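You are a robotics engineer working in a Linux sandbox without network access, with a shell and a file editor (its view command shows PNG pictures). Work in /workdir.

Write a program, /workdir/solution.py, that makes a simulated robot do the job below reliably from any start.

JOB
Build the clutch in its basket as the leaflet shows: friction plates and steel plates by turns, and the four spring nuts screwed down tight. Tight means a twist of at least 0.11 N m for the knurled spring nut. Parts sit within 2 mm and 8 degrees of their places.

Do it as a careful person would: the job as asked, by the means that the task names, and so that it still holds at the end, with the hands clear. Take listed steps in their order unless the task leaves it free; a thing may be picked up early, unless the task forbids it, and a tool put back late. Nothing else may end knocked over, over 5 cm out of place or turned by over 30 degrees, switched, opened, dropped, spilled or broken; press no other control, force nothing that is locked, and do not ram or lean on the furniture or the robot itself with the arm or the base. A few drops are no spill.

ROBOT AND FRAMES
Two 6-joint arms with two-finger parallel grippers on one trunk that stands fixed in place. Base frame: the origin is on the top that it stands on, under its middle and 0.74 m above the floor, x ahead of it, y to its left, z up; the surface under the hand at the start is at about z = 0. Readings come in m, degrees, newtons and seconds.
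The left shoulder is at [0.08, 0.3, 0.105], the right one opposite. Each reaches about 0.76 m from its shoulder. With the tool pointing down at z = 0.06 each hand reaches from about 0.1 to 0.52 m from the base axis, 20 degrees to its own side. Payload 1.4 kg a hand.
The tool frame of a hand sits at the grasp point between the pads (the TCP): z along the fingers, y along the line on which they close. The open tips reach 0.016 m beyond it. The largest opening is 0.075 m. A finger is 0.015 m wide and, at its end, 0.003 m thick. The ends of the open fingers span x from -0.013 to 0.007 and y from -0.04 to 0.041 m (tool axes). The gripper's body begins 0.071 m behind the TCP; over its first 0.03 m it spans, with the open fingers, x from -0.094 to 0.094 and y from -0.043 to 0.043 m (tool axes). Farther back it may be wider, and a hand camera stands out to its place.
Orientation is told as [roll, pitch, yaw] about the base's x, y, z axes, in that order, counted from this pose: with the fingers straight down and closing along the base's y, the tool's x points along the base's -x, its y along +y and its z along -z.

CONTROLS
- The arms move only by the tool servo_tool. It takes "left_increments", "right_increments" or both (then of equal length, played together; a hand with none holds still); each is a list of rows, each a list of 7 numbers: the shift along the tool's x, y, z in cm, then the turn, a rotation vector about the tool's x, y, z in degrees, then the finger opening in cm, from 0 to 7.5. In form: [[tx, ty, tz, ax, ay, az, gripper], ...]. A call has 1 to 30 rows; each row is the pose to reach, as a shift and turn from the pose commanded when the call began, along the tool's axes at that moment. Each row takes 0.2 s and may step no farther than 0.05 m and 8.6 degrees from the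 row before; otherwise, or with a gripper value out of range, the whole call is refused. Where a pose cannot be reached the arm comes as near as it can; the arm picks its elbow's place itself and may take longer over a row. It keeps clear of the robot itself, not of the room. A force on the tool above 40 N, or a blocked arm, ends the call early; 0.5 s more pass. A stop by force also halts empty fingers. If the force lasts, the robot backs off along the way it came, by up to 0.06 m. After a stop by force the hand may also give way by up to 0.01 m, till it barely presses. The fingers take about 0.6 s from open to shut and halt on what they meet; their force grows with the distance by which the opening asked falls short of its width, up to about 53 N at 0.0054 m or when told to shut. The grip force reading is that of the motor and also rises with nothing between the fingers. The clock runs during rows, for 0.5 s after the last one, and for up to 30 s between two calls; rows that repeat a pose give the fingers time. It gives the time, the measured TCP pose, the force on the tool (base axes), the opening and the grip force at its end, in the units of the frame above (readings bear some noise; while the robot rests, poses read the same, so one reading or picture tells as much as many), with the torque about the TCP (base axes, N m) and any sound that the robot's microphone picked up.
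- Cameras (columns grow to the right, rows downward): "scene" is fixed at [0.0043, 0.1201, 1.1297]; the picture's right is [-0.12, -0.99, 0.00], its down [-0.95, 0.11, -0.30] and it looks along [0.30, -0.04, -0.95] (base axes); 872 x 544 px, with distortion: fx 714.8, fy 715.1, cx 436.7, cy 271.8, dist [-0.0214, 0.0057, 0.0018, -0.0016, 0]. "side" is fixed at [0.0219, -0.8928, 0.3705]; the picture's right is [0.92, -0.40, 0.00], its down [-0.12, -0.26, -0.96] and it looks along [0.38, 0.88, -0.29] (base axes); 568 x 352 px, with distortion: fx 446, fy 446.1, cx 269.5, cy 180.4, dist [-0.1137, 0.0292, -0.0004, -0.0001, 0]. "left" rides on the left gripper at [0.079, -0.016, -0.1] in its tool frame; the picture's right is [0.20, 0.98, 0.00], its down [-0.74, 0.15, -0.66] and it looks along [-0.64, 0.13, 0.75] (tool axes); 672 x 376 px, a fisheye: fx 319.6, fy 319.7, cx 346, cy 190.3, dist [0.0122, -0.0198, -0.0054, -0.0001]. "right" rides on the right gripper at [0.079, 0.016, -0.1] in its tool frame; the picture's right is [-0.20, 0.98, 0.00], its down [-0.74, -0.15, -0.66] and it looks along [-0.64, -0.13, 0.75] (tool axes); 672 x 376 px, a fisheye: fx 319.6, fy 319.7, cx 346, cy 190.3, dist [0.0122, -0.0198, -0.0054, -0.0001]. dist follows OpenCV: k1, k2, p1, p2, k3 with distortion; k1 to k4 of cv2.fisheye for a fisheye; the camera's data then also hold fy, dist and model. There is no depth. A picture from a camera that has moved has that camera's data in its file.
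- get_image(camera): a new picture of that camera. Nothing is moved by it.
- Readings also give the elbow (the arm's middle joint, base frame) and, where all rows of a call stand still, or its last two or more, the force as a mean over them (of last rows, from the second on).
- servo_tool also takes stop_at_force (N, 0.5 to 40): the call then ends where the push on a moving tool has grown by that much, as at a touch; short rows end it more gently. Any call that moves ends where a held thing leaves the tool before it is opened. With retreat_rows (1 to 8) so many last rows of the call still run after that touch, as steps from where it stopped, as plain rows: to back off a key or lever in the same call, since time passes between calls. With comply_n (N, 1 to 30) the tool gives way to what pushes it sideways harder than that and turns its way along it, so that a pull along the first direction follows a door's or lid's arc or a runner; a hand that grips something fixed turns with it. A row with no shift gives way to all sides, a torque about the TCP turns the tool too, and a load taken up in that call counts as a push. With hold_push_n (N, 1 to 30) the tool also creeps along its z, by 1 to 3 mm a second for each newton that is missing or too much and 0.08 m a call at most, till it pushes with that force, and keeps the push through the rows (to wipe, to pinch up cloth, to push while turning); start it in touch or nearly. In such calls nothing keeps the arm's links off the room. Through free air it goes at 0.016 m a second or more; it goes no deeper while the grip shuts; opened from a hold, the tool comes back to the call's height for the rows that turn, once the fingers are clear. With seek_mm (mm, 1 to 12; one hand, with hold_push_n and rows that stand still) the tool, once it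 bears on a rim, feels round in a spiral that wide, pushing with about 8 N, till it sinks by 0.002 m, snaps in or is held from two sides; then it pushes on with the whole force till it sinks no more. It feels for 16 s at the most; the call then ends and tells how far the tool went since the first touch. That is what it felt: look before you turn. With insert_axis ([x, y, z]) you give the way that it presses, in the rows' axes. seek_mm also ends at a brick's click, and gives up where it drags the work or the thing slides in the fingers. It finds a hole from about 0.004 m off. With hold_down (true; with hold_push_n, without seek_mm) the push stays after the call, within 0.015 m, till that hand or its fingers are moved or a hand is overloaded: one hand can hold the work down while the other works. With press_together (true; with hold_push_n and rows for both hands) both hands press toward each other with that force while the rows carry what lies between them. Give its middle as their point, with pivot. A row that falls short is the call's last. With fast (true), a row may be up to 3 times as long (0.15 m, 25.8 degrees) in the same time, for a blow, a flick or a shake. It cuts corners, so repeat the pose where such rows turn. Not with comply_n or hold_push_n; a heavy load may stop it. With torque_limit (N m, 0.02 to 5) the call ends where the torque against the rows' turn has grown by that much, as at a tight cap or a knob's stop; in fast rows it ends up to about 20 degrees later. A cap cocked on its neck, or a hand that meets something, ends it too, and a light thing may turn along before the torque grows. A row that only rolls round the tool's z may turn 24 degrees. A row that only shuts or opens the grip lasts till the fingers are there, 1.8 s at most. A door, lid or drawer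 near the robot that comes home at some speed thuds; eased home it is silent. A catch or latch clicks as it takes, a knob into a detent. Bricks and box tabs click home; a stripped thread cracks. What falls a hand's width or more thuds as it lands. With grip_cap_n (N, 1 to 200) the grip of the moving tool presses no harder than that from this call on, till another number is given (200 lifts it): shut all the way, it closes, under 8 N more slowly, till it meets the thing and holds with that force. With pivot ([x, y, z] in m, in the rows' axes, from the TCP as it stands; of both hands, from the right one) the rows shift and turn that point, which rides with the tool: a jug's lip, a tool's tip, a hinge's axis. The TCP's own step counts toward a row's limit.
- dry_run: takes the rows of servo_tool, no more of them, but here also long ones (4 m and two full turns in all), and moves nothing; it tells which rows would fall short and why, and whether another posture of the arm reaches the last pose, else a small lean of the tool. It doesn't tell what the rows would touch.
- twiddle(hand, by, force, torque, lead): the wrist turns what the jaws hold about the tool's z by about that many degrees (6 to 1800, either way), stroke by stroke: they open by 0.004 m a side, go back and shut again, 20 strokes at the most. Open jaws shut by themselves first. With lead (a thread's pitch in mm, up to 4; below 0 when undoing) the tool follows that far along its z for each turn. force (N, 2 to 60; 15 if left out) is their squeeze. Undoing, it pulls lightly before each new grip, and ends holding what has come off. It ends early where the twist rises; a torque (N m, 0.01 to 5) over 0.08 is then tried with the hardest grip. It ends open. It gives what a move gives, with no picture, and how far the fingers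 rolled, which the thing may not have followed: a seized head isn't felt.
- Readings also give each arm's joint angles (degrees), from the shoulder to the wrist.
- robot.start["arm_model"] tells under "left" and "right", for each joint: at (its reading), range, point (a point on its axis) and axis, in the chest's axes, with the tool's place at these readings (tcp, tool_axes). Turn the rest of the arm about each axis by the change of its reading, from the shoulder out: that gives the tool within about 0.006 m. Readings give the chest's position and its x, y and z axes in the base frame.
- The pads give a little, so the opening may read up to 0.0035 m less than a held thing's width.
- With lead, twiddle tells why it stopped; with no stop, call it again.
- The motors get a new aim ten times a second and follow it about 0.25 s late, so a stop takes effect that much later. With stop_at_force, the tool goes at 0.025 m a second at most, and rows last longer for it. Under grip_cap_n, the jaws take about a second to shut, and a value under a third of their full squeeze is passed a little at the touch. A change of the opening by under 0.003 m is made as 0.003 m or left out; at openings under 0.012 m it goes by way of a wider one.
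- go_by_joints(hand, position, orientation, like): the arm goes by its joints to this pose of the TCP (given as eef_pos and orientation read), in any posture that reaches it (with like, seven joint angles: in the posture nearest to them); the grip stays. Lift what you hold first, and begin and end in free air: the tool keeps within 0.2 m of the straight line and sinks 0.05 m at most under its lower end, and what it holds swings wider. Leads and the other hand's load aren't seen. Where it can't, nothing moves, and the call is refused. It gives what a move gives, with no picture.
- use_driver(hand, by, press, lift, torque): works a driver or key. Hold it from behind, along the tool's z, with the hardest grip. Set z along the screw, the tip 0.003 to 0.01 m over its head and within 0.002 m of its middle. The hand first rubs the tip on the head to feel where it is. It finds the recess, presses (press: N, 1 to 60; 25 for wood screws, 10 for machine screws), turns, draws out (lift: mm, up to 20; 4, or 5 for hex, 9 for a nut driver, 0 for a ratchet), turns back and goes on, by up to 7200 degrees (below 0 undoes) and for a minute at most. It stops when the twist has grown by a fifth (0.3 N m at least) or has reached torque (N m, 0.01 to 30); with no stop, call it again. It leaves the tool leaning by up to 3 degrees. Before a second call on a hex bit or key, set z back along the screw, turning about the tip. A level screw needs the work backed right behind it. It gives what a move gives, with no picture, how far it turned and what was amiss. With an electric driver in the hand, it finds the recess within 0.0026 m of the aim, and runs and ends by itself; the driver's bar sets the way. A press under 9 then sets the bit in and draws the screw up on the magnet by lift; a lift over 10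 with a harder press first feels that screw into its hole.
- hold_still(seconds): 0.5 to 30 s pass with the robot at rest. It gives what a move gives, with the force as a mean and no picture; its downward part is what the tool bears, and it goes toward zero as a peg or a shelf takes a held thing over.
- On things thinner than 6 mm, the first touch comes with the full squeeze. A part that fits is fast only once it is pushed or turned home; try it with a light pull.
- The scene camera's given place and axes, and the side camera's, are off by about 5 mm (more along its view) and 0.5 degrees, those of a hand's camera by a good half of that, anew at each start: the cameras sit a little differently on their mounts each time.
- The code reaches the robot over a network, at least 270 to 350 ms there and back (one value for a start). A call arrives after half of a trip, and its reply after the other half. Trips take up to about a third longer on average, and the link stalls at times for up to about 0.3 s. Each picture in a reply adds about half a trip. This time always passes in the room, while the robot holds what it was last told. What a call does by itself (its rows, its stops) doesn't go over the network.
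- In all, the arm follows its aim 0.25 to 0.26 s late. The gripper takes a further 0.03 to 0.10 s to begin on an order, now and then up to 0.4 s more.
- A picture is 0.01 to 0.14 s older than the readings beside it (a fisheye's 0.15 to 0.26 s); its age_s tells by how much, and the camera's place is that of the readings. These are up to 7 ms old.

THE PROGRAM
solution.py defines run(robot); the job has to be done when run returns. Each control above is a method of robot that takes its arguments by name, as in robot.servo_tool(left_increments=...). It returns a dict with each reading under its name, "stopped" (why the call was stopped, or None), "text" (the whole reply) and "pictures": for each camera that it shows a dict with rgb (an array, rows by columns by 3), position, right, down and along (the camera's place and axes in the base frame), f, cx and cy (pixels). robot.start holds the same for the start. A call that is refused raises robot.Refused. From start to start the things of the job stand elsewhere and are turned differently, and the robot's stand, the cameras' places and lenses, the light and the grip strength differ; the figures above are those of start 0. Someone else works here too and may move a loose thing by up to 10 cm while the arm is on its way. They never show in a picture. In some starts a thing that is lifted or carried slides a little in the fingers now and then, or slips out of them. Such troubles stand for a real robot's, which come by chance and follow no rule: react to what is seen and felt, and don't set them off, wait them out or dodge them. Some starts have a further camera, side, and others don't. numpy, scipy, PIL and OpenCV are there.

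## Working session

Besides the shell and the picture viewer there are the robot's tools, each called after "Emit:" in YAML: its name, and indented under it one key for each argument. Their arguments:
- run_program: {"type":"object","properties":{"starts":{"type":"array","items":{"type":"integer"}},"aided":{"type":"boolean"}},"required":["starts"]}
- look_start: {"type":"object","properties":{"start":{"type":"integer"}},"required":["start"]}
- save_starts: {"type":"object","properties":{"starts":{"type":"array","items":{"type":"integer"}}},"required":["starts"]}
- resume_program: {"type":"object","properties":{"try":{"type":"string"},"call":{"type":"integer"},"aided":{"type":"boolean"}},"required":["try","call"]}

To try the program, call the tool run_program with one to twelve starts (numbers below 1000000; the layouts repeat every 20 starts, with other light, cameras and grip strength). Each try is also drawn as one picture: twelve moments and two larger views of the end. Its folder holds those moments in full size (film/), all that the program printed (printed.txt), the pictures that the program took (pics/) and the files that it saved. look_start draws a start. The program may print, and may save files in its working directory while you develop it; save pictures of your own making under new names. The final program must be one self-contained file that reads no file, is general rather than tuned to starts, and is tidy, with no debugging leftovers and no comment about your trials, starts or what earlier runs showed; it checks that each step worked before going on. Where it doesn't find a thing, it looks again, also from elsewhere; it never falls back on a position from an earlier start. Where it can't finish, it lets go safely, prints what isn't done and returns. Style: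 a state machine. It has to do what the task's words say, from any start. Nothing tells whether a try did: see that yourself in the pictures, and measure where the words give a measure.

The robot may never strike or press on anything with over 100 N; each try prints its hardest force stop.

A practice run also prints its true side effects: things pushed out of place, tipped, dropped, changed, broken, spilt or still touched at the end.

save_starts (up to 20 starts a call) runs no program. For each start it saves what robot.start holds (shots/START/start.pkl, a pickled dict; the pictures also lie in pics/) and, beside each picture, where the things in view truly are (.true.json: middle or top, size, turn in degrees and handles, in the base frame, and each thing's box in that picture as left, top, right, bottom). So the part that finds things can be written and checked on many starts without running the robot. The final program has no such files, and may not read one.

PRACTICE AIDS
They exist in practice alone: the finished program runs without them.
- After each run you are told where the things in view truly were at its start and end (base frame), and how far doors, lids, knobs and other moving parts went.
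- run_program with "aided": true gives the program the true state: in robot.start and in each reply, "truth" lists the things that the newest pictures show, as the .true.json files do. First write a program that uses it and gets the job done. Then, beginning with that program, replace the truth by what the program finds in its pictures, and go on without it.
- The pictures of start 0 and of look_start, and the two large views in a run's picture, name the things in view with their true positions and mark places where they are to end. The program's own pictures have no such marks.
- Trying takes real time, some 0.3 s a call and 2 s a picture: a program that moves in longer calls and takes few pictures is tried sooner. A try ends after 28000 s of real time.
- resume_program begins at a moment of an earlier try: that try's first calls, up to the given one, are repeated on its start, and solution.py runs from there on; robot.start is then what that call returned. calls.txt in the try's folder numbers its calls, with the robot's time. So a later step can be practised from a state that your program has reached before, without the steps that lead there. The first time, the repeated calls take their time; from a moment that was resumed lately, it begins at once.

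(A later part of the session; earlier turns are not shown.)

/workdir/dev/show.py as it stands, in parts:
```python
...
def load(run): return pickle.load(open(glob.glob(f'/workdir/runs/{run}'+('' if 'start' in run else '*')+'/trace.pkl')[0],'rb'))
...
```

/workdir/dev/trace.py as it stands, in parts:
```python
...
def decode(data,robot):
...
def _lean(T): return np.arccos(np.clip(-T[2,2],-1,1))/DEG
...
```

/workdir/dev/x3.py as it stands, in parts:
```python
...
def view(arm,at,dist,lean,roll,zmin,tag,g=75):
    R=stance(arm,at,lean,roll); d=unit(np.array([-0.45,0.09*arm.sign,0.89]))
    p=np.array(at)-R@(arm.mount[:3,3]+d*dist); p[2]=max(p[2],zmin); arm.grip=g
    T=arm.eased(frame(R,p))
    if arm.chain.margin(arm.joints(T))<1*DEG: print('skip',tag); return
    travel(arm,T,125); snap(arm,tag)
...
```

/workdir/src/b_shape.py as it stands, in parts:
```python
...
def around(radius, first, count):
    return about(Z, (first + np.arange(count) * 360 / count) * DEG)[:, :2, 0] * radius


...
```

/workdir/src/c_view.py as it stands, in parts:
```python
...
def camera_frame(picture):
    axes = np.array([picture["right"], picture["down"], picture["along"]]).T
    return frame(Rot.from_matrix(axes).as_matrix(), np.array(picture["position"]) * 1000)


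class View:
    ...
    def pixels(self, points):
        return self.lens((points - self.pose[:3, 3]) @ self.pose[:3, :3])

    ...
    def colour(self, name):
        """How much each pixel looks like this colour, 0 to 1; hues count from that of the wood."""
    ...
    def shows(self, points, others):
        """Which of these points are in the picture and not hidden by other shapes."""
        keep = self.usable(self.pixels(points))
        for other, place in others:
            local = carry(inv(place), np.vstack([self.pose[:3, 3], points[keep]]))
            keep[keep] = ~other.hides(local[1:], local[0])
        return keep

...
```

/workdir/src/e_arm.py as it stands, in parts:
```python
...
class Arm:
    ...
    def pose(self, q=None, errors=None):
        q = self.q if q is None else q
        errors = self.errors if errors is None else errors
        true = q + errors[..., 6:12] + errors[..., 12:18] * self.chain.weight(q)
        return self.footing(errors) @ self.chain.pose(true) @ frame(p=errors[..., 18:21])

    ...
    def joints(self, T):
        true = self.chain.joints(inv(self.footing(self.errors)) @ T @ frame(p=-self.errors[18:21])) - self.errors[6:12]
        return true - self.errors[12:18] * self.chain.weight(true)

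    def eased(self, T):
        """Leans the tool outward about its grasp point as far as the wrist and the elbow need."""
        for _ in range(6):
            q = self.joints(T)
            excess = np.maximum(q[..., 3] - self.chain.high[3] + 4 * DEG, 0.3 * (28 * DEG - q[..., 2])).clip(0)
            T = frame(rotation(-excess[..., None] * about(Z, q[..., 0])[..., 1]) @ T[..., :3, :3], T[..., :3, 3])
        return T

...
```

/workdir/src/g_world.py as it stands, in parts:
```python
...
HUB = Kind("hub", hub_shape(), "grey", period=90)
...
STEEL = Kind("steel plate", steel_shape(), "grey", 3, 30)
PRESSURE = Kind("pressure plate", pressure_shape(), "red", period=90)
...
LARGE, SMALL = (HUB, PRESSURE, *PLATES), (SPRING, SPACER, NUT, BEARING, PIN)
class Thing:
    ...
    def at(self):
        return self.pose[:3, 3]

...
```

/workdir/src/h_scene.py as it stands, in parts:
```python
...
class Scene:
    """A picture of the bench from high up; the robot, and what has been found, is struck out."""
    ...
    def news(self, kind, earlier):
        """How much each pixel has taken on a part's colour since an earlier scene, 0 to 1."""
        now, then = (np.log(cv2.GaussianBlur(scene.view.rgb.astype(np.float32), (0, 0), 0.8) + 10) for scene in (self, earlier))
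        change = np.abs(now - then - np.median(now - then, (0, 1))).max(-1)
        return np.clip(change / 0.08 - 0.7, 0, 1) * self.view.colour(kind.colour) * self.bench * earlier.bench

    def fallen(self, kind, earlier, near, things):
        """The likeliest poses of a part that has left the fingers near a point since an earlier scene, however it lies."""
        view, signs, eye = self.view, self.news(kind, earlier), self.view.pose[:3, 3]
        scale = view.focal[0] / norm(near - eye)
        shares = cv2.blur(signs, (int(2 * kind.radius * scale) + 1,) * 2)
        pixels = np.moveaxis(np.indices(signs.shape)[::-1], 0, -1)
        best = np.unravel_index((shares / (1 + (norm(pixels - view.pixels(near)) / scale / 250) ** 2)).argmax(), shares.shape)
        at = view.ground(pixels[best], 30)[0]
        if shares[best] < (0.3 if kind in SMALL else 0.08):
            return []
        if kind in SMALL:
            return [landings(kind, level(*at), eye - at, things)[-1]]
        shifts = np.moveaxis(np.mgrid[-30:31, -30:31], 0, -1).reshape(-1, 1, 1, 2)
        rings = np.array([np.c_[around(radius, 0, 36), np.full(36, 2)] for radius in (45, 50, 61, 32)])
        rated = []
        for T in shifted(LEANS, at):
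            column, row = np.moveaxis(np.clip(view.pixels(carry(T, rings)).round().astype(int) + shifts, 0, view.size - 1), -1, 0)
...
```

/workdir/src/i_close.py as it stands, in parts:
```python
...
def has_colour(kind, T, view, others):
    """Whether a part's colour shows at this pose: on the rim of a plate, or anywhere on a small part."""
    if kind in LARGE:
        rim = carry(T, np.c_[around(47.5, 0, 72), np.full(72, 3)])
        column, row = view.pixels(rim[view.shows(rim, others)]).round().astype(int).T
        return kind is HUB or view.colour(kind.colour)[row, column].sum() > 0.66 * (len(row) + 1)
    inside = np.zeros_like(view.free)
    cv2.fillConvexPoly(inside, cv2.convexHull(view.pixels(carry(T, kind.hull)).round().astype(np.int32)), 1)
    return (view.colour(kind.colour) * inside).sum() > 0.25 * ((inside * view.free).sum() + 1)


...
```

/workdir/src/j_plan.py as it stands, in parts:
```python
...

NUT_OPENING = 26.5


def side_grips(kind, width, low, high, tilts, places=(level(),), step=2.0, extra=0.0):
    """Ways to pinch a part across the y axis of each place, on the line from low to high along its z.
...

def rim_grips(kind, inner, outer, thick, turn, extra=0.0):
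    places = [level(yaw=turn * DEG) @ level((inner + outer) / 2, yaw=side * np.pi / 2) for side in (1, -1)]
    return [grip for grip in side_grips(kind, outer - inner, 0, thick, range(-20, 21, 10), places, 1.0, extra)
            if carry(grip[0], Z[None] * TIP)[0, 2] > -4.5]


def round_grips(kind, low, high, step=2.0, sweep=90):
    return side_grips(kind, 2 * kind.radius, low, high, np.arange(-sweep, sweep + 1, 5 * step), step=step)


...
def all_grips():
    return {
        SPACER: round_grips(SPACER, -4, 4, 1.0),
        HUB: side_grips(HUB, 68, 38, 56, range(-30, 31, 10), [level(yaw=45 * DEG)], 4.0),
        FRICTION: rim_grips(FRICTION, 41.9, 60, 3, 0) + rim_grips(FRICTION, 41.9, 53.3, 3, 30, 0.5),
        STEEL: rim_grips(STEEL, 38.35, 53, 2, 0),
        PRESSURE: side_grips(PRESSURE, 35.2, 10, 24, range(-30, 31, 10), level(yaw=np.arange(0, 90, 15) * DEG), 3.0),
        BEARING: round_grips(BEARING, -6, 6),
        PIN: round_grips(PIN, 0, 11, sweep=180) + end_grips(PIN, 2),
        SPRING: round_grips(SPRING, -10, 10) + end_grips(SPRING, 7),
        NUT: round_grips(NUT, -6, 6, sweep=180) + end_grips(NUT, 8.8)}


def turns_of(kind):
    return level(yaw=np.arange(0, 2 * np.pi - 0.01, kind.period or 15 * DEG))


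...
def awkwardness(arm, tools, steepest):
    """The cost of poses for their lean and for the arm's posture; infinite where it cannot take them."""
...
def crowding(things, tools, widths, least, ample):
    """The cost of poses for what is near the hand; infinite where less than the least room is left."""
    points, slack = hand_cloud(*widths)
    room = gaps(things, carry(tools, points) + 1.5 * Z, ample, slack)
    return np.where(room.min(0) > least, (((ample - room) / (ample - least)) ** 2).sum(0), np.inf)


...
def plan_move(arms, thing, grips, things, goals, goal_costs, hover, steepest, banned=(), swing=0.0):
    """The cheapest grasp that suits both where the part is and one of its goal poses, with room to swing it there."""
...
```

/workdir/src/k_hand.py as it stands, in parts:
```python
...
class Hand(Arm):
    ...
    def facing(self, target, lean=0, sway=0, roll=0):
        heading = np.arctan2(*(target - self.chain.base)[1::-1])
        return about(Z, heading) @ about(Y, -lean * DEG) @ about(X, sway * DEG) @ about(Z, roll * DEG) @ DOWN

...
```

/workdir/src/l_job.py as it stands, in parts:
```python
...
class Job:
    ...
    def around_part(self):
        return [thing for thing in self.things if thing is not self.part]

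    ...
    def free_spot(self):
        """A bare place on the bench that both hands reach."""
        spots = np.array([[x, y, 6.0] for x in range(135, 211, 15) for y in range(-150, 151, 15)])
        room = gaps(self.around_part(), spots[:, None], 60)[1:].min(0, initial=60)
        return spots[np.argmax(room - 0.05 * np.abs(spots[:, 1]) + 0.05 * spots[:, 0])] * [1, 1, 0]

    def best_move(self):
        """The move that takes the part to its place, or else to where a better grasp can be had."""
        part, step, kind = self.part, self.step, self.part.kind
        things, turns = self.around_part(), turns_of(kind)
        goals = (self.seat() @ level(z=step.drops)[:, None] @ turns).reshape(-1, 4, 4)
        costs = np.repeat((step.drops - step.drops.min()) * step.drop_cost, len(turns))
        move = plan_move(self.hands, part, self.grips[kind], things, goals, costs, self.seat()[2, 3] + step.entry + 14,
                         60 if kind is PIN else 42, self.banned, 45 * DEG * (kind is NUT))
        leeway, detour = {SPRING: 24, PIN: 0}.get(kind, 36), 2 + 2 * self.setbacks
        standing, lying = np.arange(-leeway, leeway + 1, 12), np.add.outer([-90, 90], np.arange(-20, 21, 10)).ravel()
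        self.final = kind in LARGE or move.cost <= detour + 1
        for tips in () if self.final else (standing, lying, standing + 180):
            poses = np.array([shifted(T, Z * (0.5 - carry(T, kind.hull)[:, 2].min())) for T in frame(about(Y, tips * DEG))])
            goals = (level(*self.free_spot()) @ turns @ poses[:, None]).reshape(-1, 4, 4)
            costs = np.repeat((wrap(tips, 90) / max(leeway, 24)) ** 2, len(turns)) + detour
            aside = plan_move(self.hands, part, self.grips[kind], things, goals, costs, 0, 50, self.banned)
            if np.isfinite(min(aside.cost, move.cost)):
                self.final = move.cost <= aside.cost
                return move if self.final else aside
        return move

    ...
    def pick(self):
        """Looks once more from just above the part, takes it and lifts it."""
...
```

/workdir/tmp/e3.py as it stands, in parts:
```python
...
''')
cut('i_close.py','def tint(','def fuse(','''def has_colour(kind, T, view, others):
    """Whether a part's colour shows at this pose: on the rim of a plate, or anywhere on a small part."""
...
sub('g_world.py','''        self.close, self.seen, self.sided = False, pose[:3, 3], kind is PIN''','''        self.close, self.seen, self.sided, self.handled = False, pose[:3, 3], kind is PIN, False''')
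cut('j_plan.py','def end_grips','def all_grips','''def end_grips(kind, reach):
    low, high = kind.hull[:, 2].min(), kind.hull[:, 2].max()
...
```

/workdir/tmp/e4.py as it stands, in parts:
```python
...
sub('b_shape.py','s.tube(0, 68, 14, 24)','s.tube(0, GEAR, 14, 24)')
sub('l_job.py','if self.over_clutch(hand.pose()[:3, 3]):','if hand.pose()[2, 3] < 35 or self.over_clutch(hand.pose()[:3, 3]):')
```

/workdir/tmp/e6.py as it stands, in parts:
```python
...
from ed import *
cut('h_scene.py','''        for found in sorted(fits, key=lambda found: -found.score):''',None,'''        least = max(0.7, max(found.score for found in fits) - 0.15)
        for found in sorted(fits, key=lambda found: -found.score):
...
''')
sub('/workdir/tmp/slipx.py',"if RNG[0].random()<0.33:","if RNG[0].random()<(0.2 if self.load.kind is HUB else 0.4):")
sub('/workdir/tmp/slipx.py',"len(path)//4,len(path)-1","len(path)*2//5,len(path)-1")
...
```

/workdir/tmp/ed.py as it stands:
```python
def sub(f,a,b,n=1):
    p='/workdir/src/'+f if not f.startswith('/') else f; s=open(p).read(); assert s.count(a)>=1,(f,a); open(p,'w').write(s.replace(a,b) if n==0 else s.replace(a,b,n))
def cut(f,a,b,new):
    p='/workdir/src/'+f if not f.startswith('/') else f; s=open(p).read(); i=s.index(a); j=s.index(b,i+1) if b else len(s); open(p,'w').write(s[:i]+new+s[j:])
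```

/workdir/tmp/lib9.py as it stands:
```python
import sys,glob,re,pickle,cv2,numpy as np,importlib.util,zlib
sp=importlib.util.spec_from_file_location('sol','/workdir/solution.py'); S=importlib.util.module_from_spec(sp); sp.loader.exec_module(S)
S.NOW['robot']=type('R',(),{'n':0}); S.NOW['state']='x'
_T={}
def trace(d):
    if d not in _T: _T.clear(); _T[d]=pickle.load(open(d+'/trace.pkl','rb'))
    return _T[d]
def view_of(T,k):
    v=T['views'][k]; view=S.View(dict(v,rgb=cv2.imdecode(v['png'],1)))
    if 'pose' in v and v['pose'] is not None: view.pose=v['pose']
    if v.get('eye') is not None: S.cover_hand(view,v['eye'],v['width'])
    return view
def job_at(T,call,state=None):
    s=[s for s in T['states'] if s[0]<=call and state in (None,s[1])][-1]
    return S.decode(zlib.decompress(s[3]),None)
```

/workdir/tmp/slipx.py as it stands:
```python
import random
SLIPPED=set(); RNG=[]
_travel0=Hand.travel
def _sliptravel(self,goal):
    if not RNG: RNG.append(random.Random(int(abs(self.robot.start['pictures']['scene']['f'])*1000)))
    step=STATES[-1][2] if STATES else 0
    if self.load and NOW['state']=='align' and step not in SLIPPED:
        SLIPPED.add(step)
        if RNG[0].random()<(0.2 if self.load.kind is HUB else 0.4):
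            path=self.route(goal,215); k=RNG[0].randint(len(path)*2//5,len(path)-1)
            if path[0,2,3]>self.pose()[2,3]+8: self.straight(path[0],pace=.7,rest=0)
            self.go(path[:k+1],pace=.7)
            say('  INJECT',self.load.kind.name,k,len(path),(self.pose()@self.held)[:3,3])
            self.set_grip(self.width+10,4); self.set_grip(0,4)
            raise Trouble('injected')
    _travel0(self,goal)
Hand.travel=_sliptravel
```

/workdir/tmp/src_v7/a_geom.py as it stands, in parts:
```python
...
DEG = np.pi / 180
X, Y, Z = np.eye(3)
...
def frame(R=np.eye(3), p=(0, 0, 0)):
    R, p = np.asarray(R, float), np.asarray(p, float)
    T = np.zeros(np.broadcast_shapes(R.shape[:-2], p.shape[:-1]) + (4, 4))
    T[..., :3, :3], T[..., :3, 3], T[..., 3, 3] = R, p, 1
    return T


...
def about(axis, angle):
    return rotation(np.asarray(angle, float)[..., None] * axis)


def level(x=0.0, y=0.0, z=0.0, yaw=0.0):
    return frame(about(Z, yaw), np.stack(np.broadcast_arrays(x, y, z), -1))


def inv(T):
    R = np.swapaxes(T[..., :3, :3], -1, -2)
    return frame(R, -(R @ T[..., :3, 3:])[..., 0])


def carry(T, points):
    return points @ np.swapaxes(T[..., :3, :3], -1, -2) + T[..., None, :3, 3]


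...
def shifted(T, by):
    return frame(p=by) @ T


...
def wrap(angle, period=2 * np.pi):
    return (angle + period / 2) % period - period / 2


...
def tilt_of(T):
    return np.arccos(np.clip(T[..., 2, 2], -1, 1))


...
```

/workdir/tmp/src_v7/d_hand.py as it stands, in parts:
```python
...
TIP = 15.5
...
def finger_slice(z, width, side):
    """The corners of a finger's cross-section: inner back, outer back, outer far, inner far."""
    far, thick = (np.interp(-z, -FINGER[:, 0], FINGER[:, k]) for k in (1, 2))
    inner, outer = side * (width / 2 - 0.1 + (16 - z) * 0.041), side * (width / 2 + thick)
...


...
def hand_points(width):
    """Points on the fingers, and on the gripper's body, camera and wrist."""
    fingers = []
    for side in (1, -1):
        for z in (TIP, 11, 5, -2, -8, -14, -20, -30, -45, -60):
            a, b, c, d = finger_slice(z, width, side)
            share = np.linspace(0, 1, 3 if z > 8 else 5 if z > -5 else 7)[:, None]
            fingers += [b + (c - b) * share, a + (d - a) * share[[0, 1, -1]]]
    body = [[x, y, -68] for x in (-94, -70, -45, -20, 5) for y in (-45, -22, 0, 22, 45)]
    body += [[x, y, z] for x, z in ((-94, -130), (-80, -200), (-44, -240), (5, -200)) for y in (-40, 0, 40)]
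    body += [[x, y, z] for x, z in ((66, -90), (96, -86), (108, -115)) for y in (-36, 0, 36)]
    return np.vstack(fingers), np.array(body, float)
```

View /workdir/tmp/a.png

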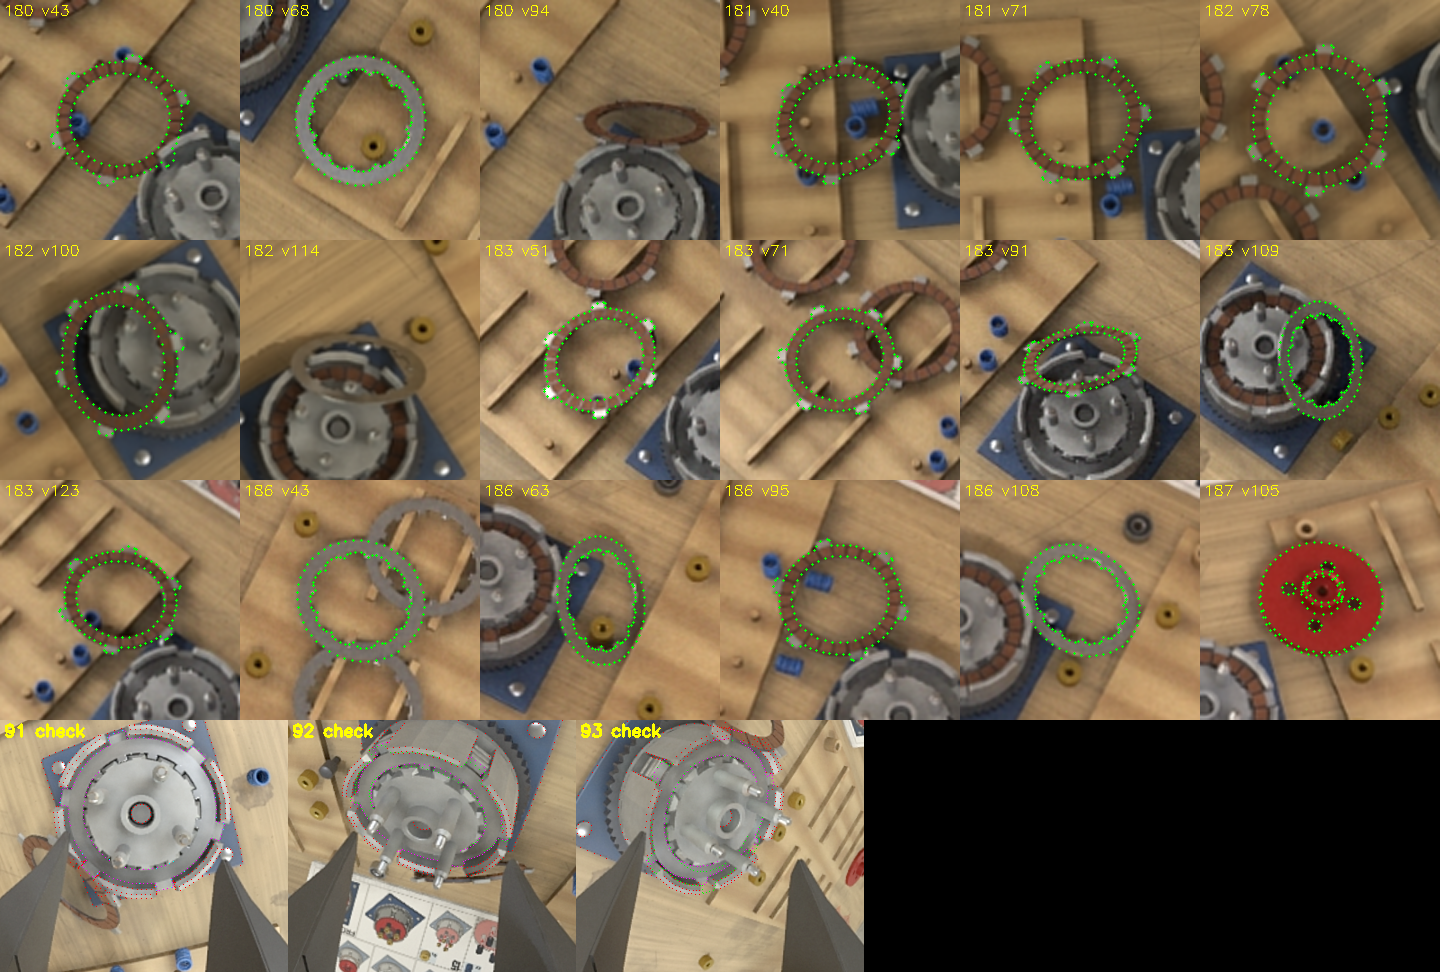

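```bash
cd /workdir; grep -B6 -m3 "TROUBLE the .* stopped short" runs/040_start192/trace.txt | cut -c1-330; echo; n=$(grep -A1 -m1 "TROUBLE the .* stopped short" runs/040_start192/trace.txt | tail -1 | cut -d' ' -f1); awk -v n=$n '$1>n-8 && $1<=n+1' runs/040_start192/moves.txt | cut -c1-240; echo; sed -n '/choose pin/,$p' runs/040_start187/trace.txt | cut -c1-200 | head -130
```

```text
    v42 hub 0.12 n376 d [30.7  0.   6.6] [-23.3  14.   69.5]
224 t470 survey 
228 t498 choose hub #2
228 t498 inspect 
    v44 hub 0.12 n264 d [ 9.1 12.1  0.8] [ 0.3 -0.1 67. ]
    v45 hub 0.09 n422 d [ 18.5  10.1 -22.2] [-24.2  13.7  58.3]
  TROUBLE the right arm stopped short: out of reach or blocked
--
    v49 hub 0.15 n420 d [28.8  2.7  7.2] [-12.5  -8.7  46.1]
262 t595 survey 
266 t623 choose hub #2
266 t623 inspect 
    v51 hub 0.14 n263 d [-6.7  1.5 -6.2] [ 2.  -1.  24.7]
    v52 hub 0.21 n351 d [-16.2  17.4 -21.8] [  3.6 -15.6  49.4]
  TROUBLE the right arm stopped short: out of reach or blocked
--
    v64 hub 0.18 n333 d [-15.2  -7.  -19.6] [1.9 7.2 0. ]
335 t849 survey 
339 t877 choose hub #2
339 t877 inspect 
    v66 hub 0.13 n257 d [-7.6 -8.1 -0.7] [ 0.9  1.  45.8]
    v67 hub 0.08 n388 d [  2.   -2.6 -20.5] [-9.4  2.6 20.9]
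  TROUBLE the left arm stopped short: out of reach or blocked

236 t515.3 inspect servo r r16 g7.50 [454.2 -41.9  96.3] [17.9, -22.0, -5.5] w 75.0 ff 0 F [4.3, 2.3, 1.6] M [0.1, 0.05, -0.08]  LAG [-8.8 -7.7 -4.3] q [ 0.1 -0.3  0.6  2.2 -1.   1. ] sag [ 0.  -0.1 -0.1  0.3 -0.  -0. ]
240 t532.7 inspect servo r r21 g7.50 [467.2 -41.9 130.1] [-31.8, -9.6, 107.1] w 74.6 ff 0 F [0.9, 0.5, 8.6] M [0.01, 0.19, -0.01]  LAG [-23.1 -13.8 -41.6] q [ 0.   2.3  2.5  4.3  1.1 -0.7] sag [-0.   0.1  0.1  1.6 -0.4  0.5]
241 t539.6 inspect servo r r30 g7.50 [447.7 -46.  108.1] [1.0, -30.0, 35.2] w 75.0 ff 0 F [-4.3, -0.9, 1.3] M [0.12, -0.02, 0.03] 
242 t543.8 inspect servo r r17 g7.50 [454.7 -43.7  98. ] [17.6, -22.0, -5.1] w 75.0 ff 0 F [0.4, -0.3, 0.9] M [-0.05, 0.01, 0.05]  LAG [-3.4 -2.3 -7. ] q [-0.   0.5  0.3  0.7 -0.1 -0.3] sag [-0.   0.1  0.1  1.6 -0.4  0.5]
243 t545.9 recover servo r r6 g7.50 [454.7 -43.8  97.9] [17.6, -22.0, -5.2] w 75.0 ff 0 F [-0.6, 1.0, 2.1] M [-0.03, 0.03, 0.02]  LAG [-3.4 -2.2 -6.9] q [-0.   0.6  0.3  0.7 -0.  -0.2] sag [-0.   0.1  0.1  1.6 -0.4  0.5]

776 t1567 choose pin #12
776 t1567 inspect 
    v126 pin 0.00 at [ 223.6 -187.6   14. ] tilt 0
    v126 pin 0.70 at [ 218.1 -181.2   22.3] tilt 1
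784 t1581 plan 
    right final cost 0.2 at [ 218.1 -181.2   22. ] tilt 0 lean 0/0 goal z 93 gap 6 held [-0.  -0.  15.5] 1s
789 t1581 pick 
    v128 pin 0.78 n67 d [ 0.8 -1.3  0.1] [ 0.1 -0.8 -0. ]
    arrive 1 [-0.7  0.4  0.7]
    width 13.5 held [ 0.4 -0.  14.3]
797 t1603 study_load 
    v129 pin 0.65 n31 d [-0.1  1.2 -0. ] [-0.1 -1.1 -0. ]
    v129 pin 0.65 n31 d [-0.1  1.2 -0. ] [-0.1 -1.1 -0. ]
    width 13.5 held [ 1.6  0.1 14.3]
798 t1603 align 
  INJECT pin 8 17 [270.1 -99.  111.1]
  TROUBLE injected
801 t1610 recover 
803 t1615 check 
    v130 basket 0.77 n254 d [-1.7  1.  -0.1] [ 0.2 -0.1  0.1]
    DUE v130 pin 0.00 n60 [ 0.  -0.   0.3] [ 0.   0.3 -0. ] twist -0.9
    v131 basket 0.80 n244 d [ 0.4 -0.4  0.1] [-0.1  0.2  0.1]
    DUE v131 pin 0.00 n44 [-0.1  0.1 -1. ] [ 0.  -0.2  0. ] twist -0.4
    v132 basket 0.75 n241 d [ 0.6 -0.9 -0.4] [ 0.2  0.1 -0.2]
    DUE v132 pin 0.00 n59 [-0.1 -0.1  1.8] [-0.   0.1  0. ] twist -0.3
    v130 pin 0.00 at [293.7  -1.9  92.8] tilt 0
816 t1636 mend 
816 t1636 track 
    FALLEN v133 [([249.0, -119.0, 12.0], 0)]
820 t1648 inspect 
    v134 pin 0.00 at [ 248.7 -119.2   12. ] tilt 0
    v134 pin 0.52 at [ 252.1 -116.     7.5] tilt 87
    v134 nut 0.72 at [ 266.1 -131.3   16.2] tilt 0
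830 t1666 plan 
    left final cost 12.8 at [ 252.1 -116.     7.4] tilt 90 lean 41/60 goal z 99 gap 3 held [ 0.8 -0.  16.8] 2s
838 t1683 pick 
    v136 pin 0.46 n73 d [-1.3  1.4  1.3] [ 0.7 -0.3 -0. ]
    arrive 4 [-1.4 -1.3  1.3]
    width 13.3 held [ 0.1 -0.  15.7]
854 t1721 study_load 
    v137 pin 0.45 n43 d [2.5 4.4 3.3] [-0.1  2.2 -0. ]
    v137 pin 0.40 n42 d [2.2 3.  2.1] [-0.1 -7.4 -0.1]
    width 13.3 held [ 6.1  0.1 15. ]
855 t1721 align 
    v138 basket 0.57 n62 d [-2.1  0.9 -0.5] [ 0.2 -0.4  0.3]
    v139 basket 0.60 n93 d [-1.9  0.9 -0.5] [ 0.2 -0.1 -0.3]
    width 13.3 held [ 6.1  0.1 15. ]
866 t1743 lower 
    sink False lag 6.7 of 5.0 calls 4
  TROUBLE the pin does not go in
870 t1761 recover 
873 t1770 study_load 
    v140 pin 0.56 n43 d [-0.6  0.7 -0.5] [-0.7 -0.4  0. ]
    v140 pin 0.53 n38 d [-0.4  0.4 -0.9] [-0.8 -2.6 -0.1]
    width 13.3 held [ 6.1 -0.9 14.9]
874 t1770 align 
    v141 basket 0.57 n48 d [-3.  -6.5 -2.9] [0.1 0.1 1.5]
    v142 basket 0.58 n88 d [-2.1  0.3 -0.4] [ 0.2 -0.1 -0.4]
    v143 basket 0.60 n87 d [-1.4  1.3 -0.4] [ 0.3 -0.2 -0.2]
    v144 basket 0.60 n94 d [-2.3  0.8 -0.3] [ 0.3 -0.2 -0.4]
    v145 basket 0.59 n89 d [-2.4  0.8 -0.4] [ 0.3 -0.2 -0.1]
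    width 13.3 held [ 6.1 -0.9 14.9]
895 t1808 lower 
    sink False lag 6.6 of 5.0 calls 4
  TROUBLE the pin does not go in
899 t1827 recover 
902 t1836 study_load 
    v146 pin 0.51 n42 d [0.  0.1 0.4] [ 0.2 -0.5  0. ]
    v146 pin 0.51 n42 d [0.  0.1 0.4] [ 0.2 -0.5  0. ]
    width 13.3 held [ 6.4 -0.8 14.7]
903 t1836 align 
    v147 basket 0.64 n62 d [-1.1  1.3 -0.7] [ 0.4 -1.1 -0.2]
    v148 basket 0.54 n41 d [-5.5 -7.  -4.3] [ 1.3 -0.4  0.1]
    v149 basket 0.59 n77 d [-2.2  0.9 -0.5] [ 0.2 -0.2 -0.3]
    v150 basket 0.61 n92 d [-1.   1.7 -0.6] [ 0.2 -0.2  0. ]
    v151 basket 0.60 n85 d [-2.   1.2 -0.6] [ 0.2 -0.3  0.1]
    v152 basket 0.61 n94 d [-1.3  1.4 -0.6] [ 0.2 -0.1 -0. ]
    width 13.1 held [ 6.4 -0.8 14.7]
936 t1897 lower 
    sink False lag 6.9 of 5.0 calls 4
  TROUBLE the pin does not go in
940 t1916 recover 
    arrive 4 [-0.9  1.2  4.3]
953 t1947 track 
    FALLEN v153 [([249.0, -119.0, 12.0], 0)]
958 t1960 inspect 
    v154 pin 0.00 at [ 248.7 -119.2   12. ] tilt 0
    v154 pin 0.52 at [ 251.  -116.     7.1] tilt 87
    v154 nut 0.68 at [ 267.8 -132.5   16.1] tilt 1
968 t1979 plan 
    left final cost 9.7 at [ 251.  -116.     7.4] tilt 90 lean 33/60 goal z 99 gap 3 held [ 0.8 -0.  16.8] 2s
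976 t1995 pick 
    v156 pin 0.41 n72 d [-0.4  0.1 -0.9] [ 1.3  0.4 -0. ]
    arrive 4 [ 0.3 -1.9  3.4]
    width 13.3 held [-3.9 -0.  17.4]
991 t2032 study_load 
    v157 pin 0.38 n43 d [-3.1 -2.9 -2.4] [ 0.1  1.5 -0. ]
    v157 pin 0.38 n43 d [-3.1 -2.9 -2.4] [ 0.1  1.5 -0. ]
    width 13.3 held [-8.9 -0.4 17.1]
992 t2032 align 
    v158 basket 0.58 n89 d [-1.5  0.6 -1.1] [ 0.2 -0.4 -0.3]
    v159 basket 0.51 n72 d [-1.1 -1.5 -3. ] [-0.2 -1.1 -0.4]
  TROUBLE the left arm stopped short: out of reach or blocked
1007 t2064 recover 
1011 t2074 study_load 
    v160 pin 0.30 n45 d [-0.1  0.1 -0.1] [ 0.2 -0.4  0. ]
    v160 pin 0.30 n45 d [-0.1  0.1 -0.1] [ 0.2 -0.4  0. ]
    width 13.3 held [-8.9 -0.5 17.1]
1012 t2074 align 
    v161 basket 0.59 n112 d [-0.   1.5 -0.9] [ 0.1 -0.2 -0. ]
    v162 basket 0.63 n106 d [-0.8  1.6 -0.7] [ 0.3 -0.  -0.2]
    v163 basket 0.63 n108 d [-0.9  1.7 -0.8] [ 0.3 -0.1 -0.3]
    width 13.3 held [-8.9 -0.5 17.1]
1026 t2101 lower 
    sink True lag 1.6 of 4.0 calls 1
    drop 12.5
1027 t2104 release 
1030 t2111 check 
    v164 basket 0.69 n265 d [ 0.6 -0.7  0.8] [-0.2 -0.2 -0.1]
    DUE v164 pin 0.48 n44 [-0.1 -0.4 -0.5] [1.  0.1 0. ] twist 0.0
1034 t2115 survey 
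1038 t2127 choose spring #13
```

```bash
cd /workdir; sed -n '/choose bearing/,/INJECT/p' runs/040_start183/trace.txt | cut -c1-160 | head -50; cat > tmp/e7.py <<'EOF'
import sys; sys.path.insert(0,'/workdir/tmp')
from ed import *
sub('d_hand.py','''    body = [[x, y, -68]''','''        fingers += [finger_slice(z, width, side)[1:] for z in (-5, -11, -17, -23, -27, -34, -38, -41, -49, -53)]
    body = [[x, y, -68]''')
sub('h_scene.py','''        return np.clip(change / 0.08 - 0.7, 0, 1) * self.view.colour(kind.colour) * self.bench * earlier.bench''',
'''        likely = np.maximum(self.view.colour(kind.colour), 0.4 * (kind is STEEL))  # steel may mirror the wood
        return np.clip(change / 0.08 - 0.7, 0, 1) * likely * self.bench * earlier.bench''')
sub('h_scene.py','(0.3 if kind in SMALL else 0.08)','(0.3 if kind in SMALL else 0.04)')
cut('j_plan.py','def rim_grips','def round_grips','''def upright_grips(kind, width, low, high, places, step, usual, extra=0.0):
    """Grips from above, up to the usual tilt, and dearer ones beyond it for a part that has fallen askew."""
    return [grip for tilt in range(-40, 41, 10)
            for grip in side_grips(kind, width, low, high, [tilt], places, step, extra + 1.5 * (abs(tilt) > usual))]


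def rim_grips(kind, inner, outer, thick, turn, extra=0.0):
    places = [level(yaw=turn * DEG) @ level((inner + outer) / 2, yaw=side * np.pi / 2) for side in (1, -1)]
    return [grip for grip in upright_grips(kind, outer - inner, 0, thick, places, 1.0, 20, extra)
            if carry(grip[0], Z[None] * TIP)[0, 2] > -4.5]


''')
sub('j_plan.py','side_grips(HUB, 68, 38, 56, range(-30, 31, 10), [level(yaw=45 * DEG)], 4.0)','upright_grips(HUB, 68, 38, 56, [level(yaw=45 * DEG)], 4.0, 30)')
sub('j_plan.py','side_grips(PRESSURE, 35.2, 10, 24, range(-30, 31, 10), level(yaw=np.arange(0, 90, 15) * DEG), 3.0)','upright_grips(PRESSURE, 35.2, 10, 24, level(yaw=np.arange(0, 90, 15) * DEG), 3.0, 30)')
sub('/workdir/tmp/slipx.py',"int(abs(self.robot.start['pictures']['scene']['f'])*1000)","int(self.robot.start['pictures']['scene']['rgb'].sum())")
EOF
python3 tmp/e7.py; python3 dev/mk.py stop=13 > /dev/null; cd tmp; rm -f a.png; python3 fal.py 040 180 182 186| cut -c1-200
```

```text
866 t1723 choose bearing #11
866 t1723 inspect 
    v136 bearing 0.00 at [ 131.8 -200.4   14. ] tilt 0
    v136 bearing 0.00 at [ 131.8 -200.4   14. ] tilt 0
    v136 bearing 0.00 at [ 131.8 -200.4   14. ] tilt 0
    [882 dry] left hand would fall short: row 13, 14, 15 (row 13: joint 6 at its end (1 is at the shoulder); short by 0.006 m and 6.0 
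    v136 bearing 0.00 at [ 131.8 -200.4   14. ] tilt 0
885 t1763 survey 
889 t1777 choose bearing #11
889 t1777 inspect 
    v141 bearing 0.00 at [ 102.5 -107.4   14. ] tilt 0
    v141 bearing 0.76 at [  99.4 -107.2    7.4] tilt 1
898 t1794 plan 
    right final cost 1.4 at [  99.4 -107.2    6. ] tilt 0 lean 0/0 goal z 87 gap 6 held [-0. -0. 16.] 4s
903 t1794 pick 
    v143 bearing 0.66 n136 d [1.8 0.9 0.2] [-0.2 -0.3 -0. ]
    arrive 2 [ 0.2  0.1 -0.2]
    width 24.3 held [ 0.3 -0.  15.5]
913 t1821 study_load 
    v144 bearing 0.69 n100 d [-0.7  0.1  0. ] [-0.1  0.6  0. ]
    v144 bearing 0.69 n100 d [-0.7  0.1  0. ] [-0.1  0.6  0. ]
    width 24.3 held [ 1.   0.1 15.4]
914 t1821 align 
  INJECT bearing 20 25 [292.8 -61.4 132. ]
938 t1871 choose bearing #11
938 t1871 begin_search 
938 t1871 survey 
943 t1879 choose bearing #11
943 t1879 inspect 
    v151 bearing 0.00 at [102.5 389.   14. ] tilt 0
    v151 bearing 0.00 at [102.5 389.   14. ] tilt 0
    v151 bearing 0.00 at [102.5 389.   14. ] tilt 0
    v151 bearing 0.00 at [102.5 389.   14. ] tilt 0
959 t1900 survey 
962 t1904 choose bearing #11
962 t1904 search 
967 t1915 choose bearing #11
967 t1915 search 
    v157 bearing 0.00 at [272.2 -93.1  20. ] tilt 0
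979 t1941 choose bearing #11
979 t1941 search 
983 t1947 choose bearing #11
983 t1947 search 
    v160 bearing 0.00 at [329.  -36.8  70. ] tilt 0
993 t1964 choose bearing #11
993 t1964 search 
    v162 bearing 0.00 at [272.7  20.   20. ] tilt 0
1003 t1981 choose bearing #11
1003 t1981 search 
1008 t1988 choose bearing #11
180 43 friction plate [346. 178.  36.] 7.9s [([350.0, 183.0, 16.0], 3), ([343.0, 172.0, 42.0], 1)] 2
180 68 steel plate [303. -83.  32.] 2.8s [([305.0, -80.0, 18.0], 10), ([303.0, -82.0, 26.0], 19), ([303.0, -82.0, 28.0], 21)] 3
180 94 friction plate [380. 134.  39.] 4.2s [([395.0, 96.0, 44.0], 48)] 1
182 78 friction plate [322. 197.  36.] 3.8s [([327.0, 195.0, 16.0], 5), ([322.0, 195.0, 40.0], 22), ([324.0, 195.0, 32.0], 22)] 3
182 100 friction plate [269. 104.  40.] 3.8s [([266.0, 111.0, 56.0], 35)] 1
182 114 steel plate [298.  25.  37.] 4.1s [] 0
186 43 steel plate [369. -90.  31.] 2.9s [([373.0, -93.0, 8.0], 0)] 1
186 63 steel plate [317.  53.  38.] 3.2s [([334.0, 33.0, 36.0], 45)] 1
186 95 friction plate [360. 201.  38.] 4.7s [([385.0, 231.0, 10.0], 2)] 1
186 108 steel plate [341.  32.  37.] 3.9s [([384.0, 48.0, 14.0], 16), ([371.0, 44.0, 48.0], 18)] 2
```

```bash
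cd /workdir/tmp; cat > pl.py <<'EOF'
from lib9 import *
import time
def show(job,tag):
    for h in job.hands: h.barred=[]
    t0=time.time(); m=job.best_move(); p=job.part
    print(tag,p.kind.name,p.at.round(),'tilt %.0f'%(S.tilt_of(p.pose)/S.DEG),'cost %.1f'%m.cost,(m.arm.side,'lean %.0f/%.0f'%(S._lean(m.pick@m.grip),S._lean(m.goal@m.grip)),'goal z %.0f'%m.goal[2,3],S.inv(m.grip)[:3,3].round(1)) if m.arm else '','%.0fs'%(time.time()-t0))
for a in sys.argv[1:]:
    run,nb,i=a.split(':'); T=trace('/workdir/runs/'+run)
    s=[s for s in T['states'] if s[1]=='plan' and s[2]==int(nb)][int(i)]
    show(S.decode(zlib.decompress(s[3]),None),a)
EOF
python3 pl.py 040_start184:2:1 040_start185:2:1 040_start188:2:1 040_start199:2:1 040_start183:1:0 040_start182:1:1 038_start203:1:0 038_start215:1:0 038_start217:1:0 040_start187:12:1
```

```text
040_start184:2:1 hub [383.  62.  46.] tilt 61 cost inf  0s
040_start185:2:1 hub [369.  52.  46.] tilt 61 cost inf  0s
040_start188:2:1 hub [381.  40.  46.] tilt 62 cost inf  0s
040_start199:2:1 hub [323.  46.  45.] tilt 60 cost inf  0s
040_start183:1:0 spacer [653. 218.   4.] tilt 0 cost 5.5 ('left', 'lean 40/40', 'goal z 64', array([-4., -0., 15.])) 1s
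040_start182:1:1 spacer [313.  69.  47.] tilt 91 cost 5.1 ('right', 'lean 49/40', 'goal z 64', array([-4., -0., 14.])) 2s
038_start203:1:0 spacer [651. 214.   4.] tilt 0 cost 6.8 ('left', 'lean 45/21', 'goal z 11', array([ 4., -0., 15.])) 0s
038_start215:1:0 spacer [636. 359.   4.] tilt 0 cost 3.2 ('left', 'lean 30/30', 'goal z 37', array([ 4., -0., 15.])) 3s
038_start217:1:0 spacer [600. 345.   4.] tilt 0 cost 2.5 ('left', 'lean 25/25', 'goal z 37', array([ 2., -0., 15.])) 3s
040_start187:12:1 pin [ 252. -116.    7.] tilt 90 cost 12.9 ('left', 'lean 41/60', 'goal z 99', array([ 0.8, -0. , 16.8])) 2s
```

```bash
cd /workdir; grep -n "upright_grips" src/j_plan.py | head; cd tmp; cat > dbg.py <<'EOF'
from lib9 import *
for run in ('040_start184','040_start188'):
    T=trace('/workdir/runs/'+run); s=[s for s in T['states'] if s[1]=='plan' and s[2]==2][1]
    job=S.decode(zlib.decompress(s[3]),None); p=job.part; print(p.pose.round(2))
    tools=np.array([g[0] for g in job.grips[S.HUB]]); picks=p.pose@S.turns_of(S.HUB); P=picks@tools[:,None]
    lean=np.arccos(-P[...,2,2])/S.DEG; print('min lean',lean.min())
    for h in job.hands:
        h.barred=[]; a=S.awkwardness(h,P,50); q=h.joints(P[lean<50])/S.DEG
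        print(h.side,np.isfinite(a).sum(),'q range',q.min(0),q.max(0),h.chain.low/S.DEG,h.chain.high/S.DEG)
        ok=np.isfinite(a)
        if ok.any(): print(' crowd',np.isfinite(S.crowding(job.around_part(),P[ok],(75,68),0,4.5)).sum())
EOF
python3 dbg.py
```

```text
29:def upright_grips(kind, width, low, high, places, step, usual, extra=0.0):
37:    return [grip for grip in upright_grips(kind, outer - inner, 0, thick, places, 1.0, 20, extra)
54:        HUB: upright_grips(HUB, 68, 38, 56, [level(yaw=45 * DEG)], 4.0, 30),
57:        PRESSURE: upright_grips(PRESSURE, 35.2, 10, 24, level(yaw=np.arange(0, 90, 15) * DEG), 3.0, 30),
[[  0.5  -0.1   0.9 382.9]
 [  0.1   1.    0.   62.1]
 [ -0.9   0.1   0.5  46.2]
 [  0.    0.    0.    1. ]]
min lean 35.40582876909985
left 0 q range [ -41.1  -51.3   -1.6   99.5  -33.4 -102.8] [-20.  -10.6  56.5 150.5   8.3 174.6] [-173.  -178.   -11.7  -74.3  -88.  -118. ] [148.   28.  161.3 101.7  88.  118. ]
right 0 q range [  28.5  -28.5   -0.1  114.4   -2.6 -167.6] [ 47.6  -9.3  20.6 150.3  43.2 116.1] [-148.  -178.   -11.8  -74.2  -88.  -118. ] [173.   28.  161.2 101.8  88.  118. ]
[[  0.5   0.1   0.8 381. ]
 [  0.2   0.9  -0.3  40.4]
 [ -0.8   0.3   0.5  46.3]
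 [  0.    0.    0.    1. ]]
min lean 27.9088889093064
left 0 q range [-29.7 -34.5  -1.3 124.7 -21.1 -12.6] [-26.6  -9.3  24.3 153.4 -17.1 172.3] [-173.  -178.   -11.8  -74.2  -88.  -118. ] [148.   28.  161.2 101.8  88.  118. ]
right 0 q range [ 30.4 -19.9  -1.2 131.3   9.5 -68.5] [ 44.5 -10.3  -1.2 141.8  29.3 113.4] [-148.  -178.   -11.8  -74.2  -88.  -118. ] [173.   28.  161.2 101.8  88.  118. ]
```

```bash
cd /workdir; cat > tmp/e8.py <<'EOF'
import sys; sys.path.insert(0,'/workdir/tmp')
from ed import *
sub('j_plan.py','''def upright_grips(kind, width, low, high, places, step, usual, extra=0.0):
    """Grips from above, up to the usual tilt, and dearer ones beyond it for a part that has fallen askew."""
    return [grip for tilt in range(-40, 41, 10)
''','''def upright_grips(kind, width, low, high, places, step, usual, extra=0.0):
    """Grips from above, up to the usual tilt, and dearer ones beyond it for a part that has fallen askew."""
    most = 80 if kind is HUB else 40
    return [grip for tilt in range(-most, most + 1, 10)
''')
cut('l_job.py','''        self.final = kind in LARGE or move.cost''','''            if np.isfinite(min(aside.cost''','''        self.final = np.isfinite(move.cost) if kind is HUB else kind in LARGE or move.cost <= detour + 1
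        for tips in () if self.final else (standing,) if kind is HUB else (standing, lying, standing + 180):
            spot, across = (part.seen * [1, 1, 0], -45 * DEG) if kind is HUB else (self.free_spot(), 0)
            poses = frame(about(Y, tips * DEG) @ about(Z, across))
            poses = shifted(poses, Z * (0.5 - carry(poses, kind.hull)[..., 2].min(1, keepdims=True)))
            goals = (level(*spot) @ HEADINGS @ poses[:, None]).reshape(-1, 4, 4)
            costs = np.repeat((wrap(tips, 90) / max(leeway, 24)) ** 2, len(HEADINGS)) + detour
            aside = plan_move(self.hands, part, self.grips[kind], things, goals, costs, 0, 50, self.banned)
''')
sub('j_plan.py','''NUT_OPENING = 26.5
''','''NUT_OPENING = 26.5
HEADINGS = level(yaw=np.arange(0, 360, 15) * DEG)
''')
sub('j_plan.py','''    return level(yaw=np.arange(0, 2 * np.pi - 0.01, kind.period or 15 * DEG))''','''    return level(yaw=np.arange(0, 2 * np.pi - 0.01, kind.period)) if kind.period else HEADINGS''')
EOF
python3 tmp/e8.py; python3 dev/mk.py stop=13 >/dev/null; cd tmp; python3 pl.py 040_start184:2:1 040_start185:2:1 040_start188:2:1 040_start199:2:1 038_start203:1:0; python3 dbg.py
cat > dbg2.py <<'EOF'
from lib9 import *
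cases=pickle.load(open('/workdir/tmp/cases_040.pkl','rb'))
def scene(T,k):
    job=job_at(T,T['views'][k]['call']); v=view_of(T,k); v.pose=S.camera_frame(T['views'][k])@job.correction
    for h in job.hands: h.q=h.joints(h.eased(S.frame(h.facing(h.bays[0],10),h.bays[0])))
    return S.Scene(v,job.hands)
d,call,b,a,l=next(c for c in cases if c[3]==114); T=trace(d); A,B=scene(T,a),scene(T,b); c=tuple(map(float,A.view.pixels(np.array([298,25,60.]))))
n=A.news(S.STEEL,B); crop=lambda im:cv2.resize(cv2.getRectSubPix(im,(130,130),c),None,fx=3,fy=3,interpolation=cv2.INTER_CUBIC)
cv2.imwrite('a.png',np.hstack([crop(B.view.rgb)[...,::-1],crop(A.view.rgb)[...,::-1],cv2.cvtColor(crop((n*255).astype(np.uint8)),cv2.COLOR_GRAY2BGR)]))
EOF
rm -f a.png; python3 dbg2.py
```

```text
040_start184:2:1 hub [383.  62.  46.] tilt 61 cost 9.5 ('left', 'lean 33/26', 'goal z 22', array([32. , -0. , 32.2])) 0s
040_start185:2:1 hub [369.  52.  46.] tilt 61 cost 7.6 ('left', 'lean 32/36', 'goal z 22', array([40.7,  0. , 33.5])) 0s
040_start188:2:1 hub [381.  40.  46.] tilt 62 cost 7.6 ('left', 'lean 22/34', 'goal z 32', array([44.2,  0. , 26.1])) 0s
040_start199:2:1 hub [323.  46.  45.] tilt 60 cost 8.8 ('left', 'lean 21/26', 'goal z 22', array([36. , -0. , 36.2])) 0s
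038_start203:1:0 spacer [651. 214.   4.] tilt 0 cost 6.8 ('left', 'lean 45/21', 'goal z 11', array([ 4., -0., 15.])) 0s
[[  0.5  -0.1   0.9 382.9]
 [  0.1   1.    0.   62.1]
 [ -0.9   0.1   0.5  46.2]
 [  0.    0.    0.    1. ]]
min lean 32.671595969246994
left 70 q range [ -50.   -85.8   -1.6   27.   -33.8 -178.5] [-20.  -10.6 113.  150.5  31.2 181.1] [-173.  -178.   -11.7  -74.3  -88.  -118. ] [148.   28.  161.3 101.7  88.  118. ]
 crowd 70
right 20 q range [  28.5  -64.8   -0.1   37.3  -34.4 -177.4] [ 58.1  -9.3  89.6 150.3  44.2 173.3] [-148.  -178.   -11.8  -74.2  -88.  -118. ] [173.   28.  161.2 101.8  88.  118. ]
 crowd 20
[[  0.5   0.1   0.8 381. ]
 [  0.2   0.9  -0.3  40.4]
 [ -0.8   0.3   0.5  46.3]
 [  0.    0.    0.    1. ]]
min lean 19.86008586906026
left 40 q range [ -29.7  -77.3   -1.3   50.2  -21.8 -180.5] [-26.6  -9.3  96.9 153.4 -17.1 179.2] [-173.  -178.   -11.8  -74.2  -88.  -118. ] [148.   28.  161.2 101.8  88.  118. ]
 crowd 40
right 0 q range [ 30.4 -21.1  -1.2 122.9 -24.  -78.7] [ 57.  -10.3  -1.1 141.8  29.3 113.4] [-148.  -178.   -11.8  -74.2  -88.  -118. ] [173.   28.  161.2 101.8  88.  118. ]
```

View /workdir/tmp/a.png

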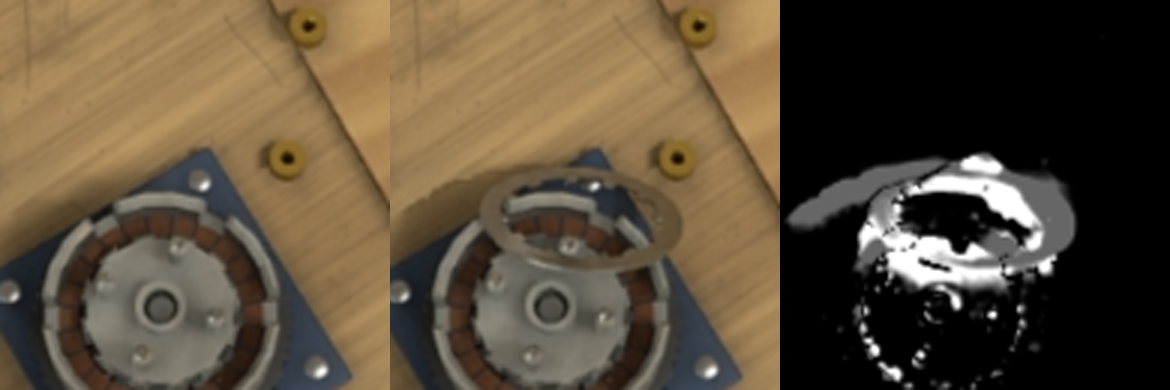

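```bash
cd /workdir; cat > tmp/e9.py <<'EOF'
import sys; sys.path.insert(0,'/workdir/tmp')
from ed import *
sub('h_scene.py','''np.maximum(self.view.colour(kind.colour), 0.4 * (kind is STEEL))  # steel may mirror the wood''','''np.maximum(self.view.colour(kind.colour), self.view.colour("wood") * (kind is STEEL))  # steel mirrors''')
cut('i_close.py','''    if kind in LARGE:
        rim = ''','''    inside = np.zeros_like(view.free)''','''    if kind is HUB or kind is STEEL and tilt_of(T) > 20 * DEG:  # these may mirror any colour
        return True
    if kind in LARGE:
        rim = carry(T, np.c_[around(47.5, 0, 72), np.full(72, 3)])
        column, row = view.pixels(rim[view.shows(rim, others)]).round().astype(int).T
        return view.colour(kind.colour)[row, column].sum() > 0.66 * (len(row) + 1)
''')
EOF
python3 tmp/e9.py; python3 dev/mk.py stop=13 >/dev/null; cd tmp; python3 drops.py 039 'INJECT steel'; python3 fal.py 039 | cut -c1-170; python3 drops.py 040 'INJECT steel'; rm -f a.png; python3 fal.py 040 | cut -c1-170
```

```text
160 65 steel plate [318.  60.  38.] 4.6s [([320.0, 61.0, 46.0], 3), ([316.0, 58.0, 62.0], 1), ([319.0, 59.0, 50.0], 8)] 3
160 76 steel plate [358. -26.  38.] 2.9s [([357.0, -24.0, 42.0], 39)] 1
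162 44 steel plate [264. -60.  34.] 2.2s [([263.0, -61.0, 10.0], 2), ([260.0, -63.0, 28.0], 22)] 2
168 54 steel plate [ 346. -235.   27.] 2.3s [([346.0, -235.0, 16.0], 1)] 1
172 62 steel plate [298. -55.  39.] 3.3s [([313.0, -53.0, 48.0], 66)] 1
172 100 steel plate [325. -35.  39.] 3.5s [([331.0, -39.0, 60.0], 32)] 1
180 68 steel plate [303. -83.  32.] 2.1s [([305.0, -80.0, 18.0], 10), ([303.0, -82.0, 26.0], 19), ([303.0, -82.0, 28.0], 21)] 3
182 114 steel plate [298.  25.  37.] 2.8s [([289.0, 33.0, 52.0], 47)] 1
183 109 steel plate [350. -87.  39.] 3.9s [([354.0, -80.0, 46.0], 45)] 1
186 43 steel plate [369. -90.  31.] 3.0s [([373.0, -93.0, 10.0], 1)] 1
186 63 steel plate [317.  53.  38.] 3.0s [([334.0, 33.0, 38.0], 45)] 1
186 108 steel plate [341.  32.  37.] 4.0s [([384.0, 48.0, 14.0], 17)] 1
```

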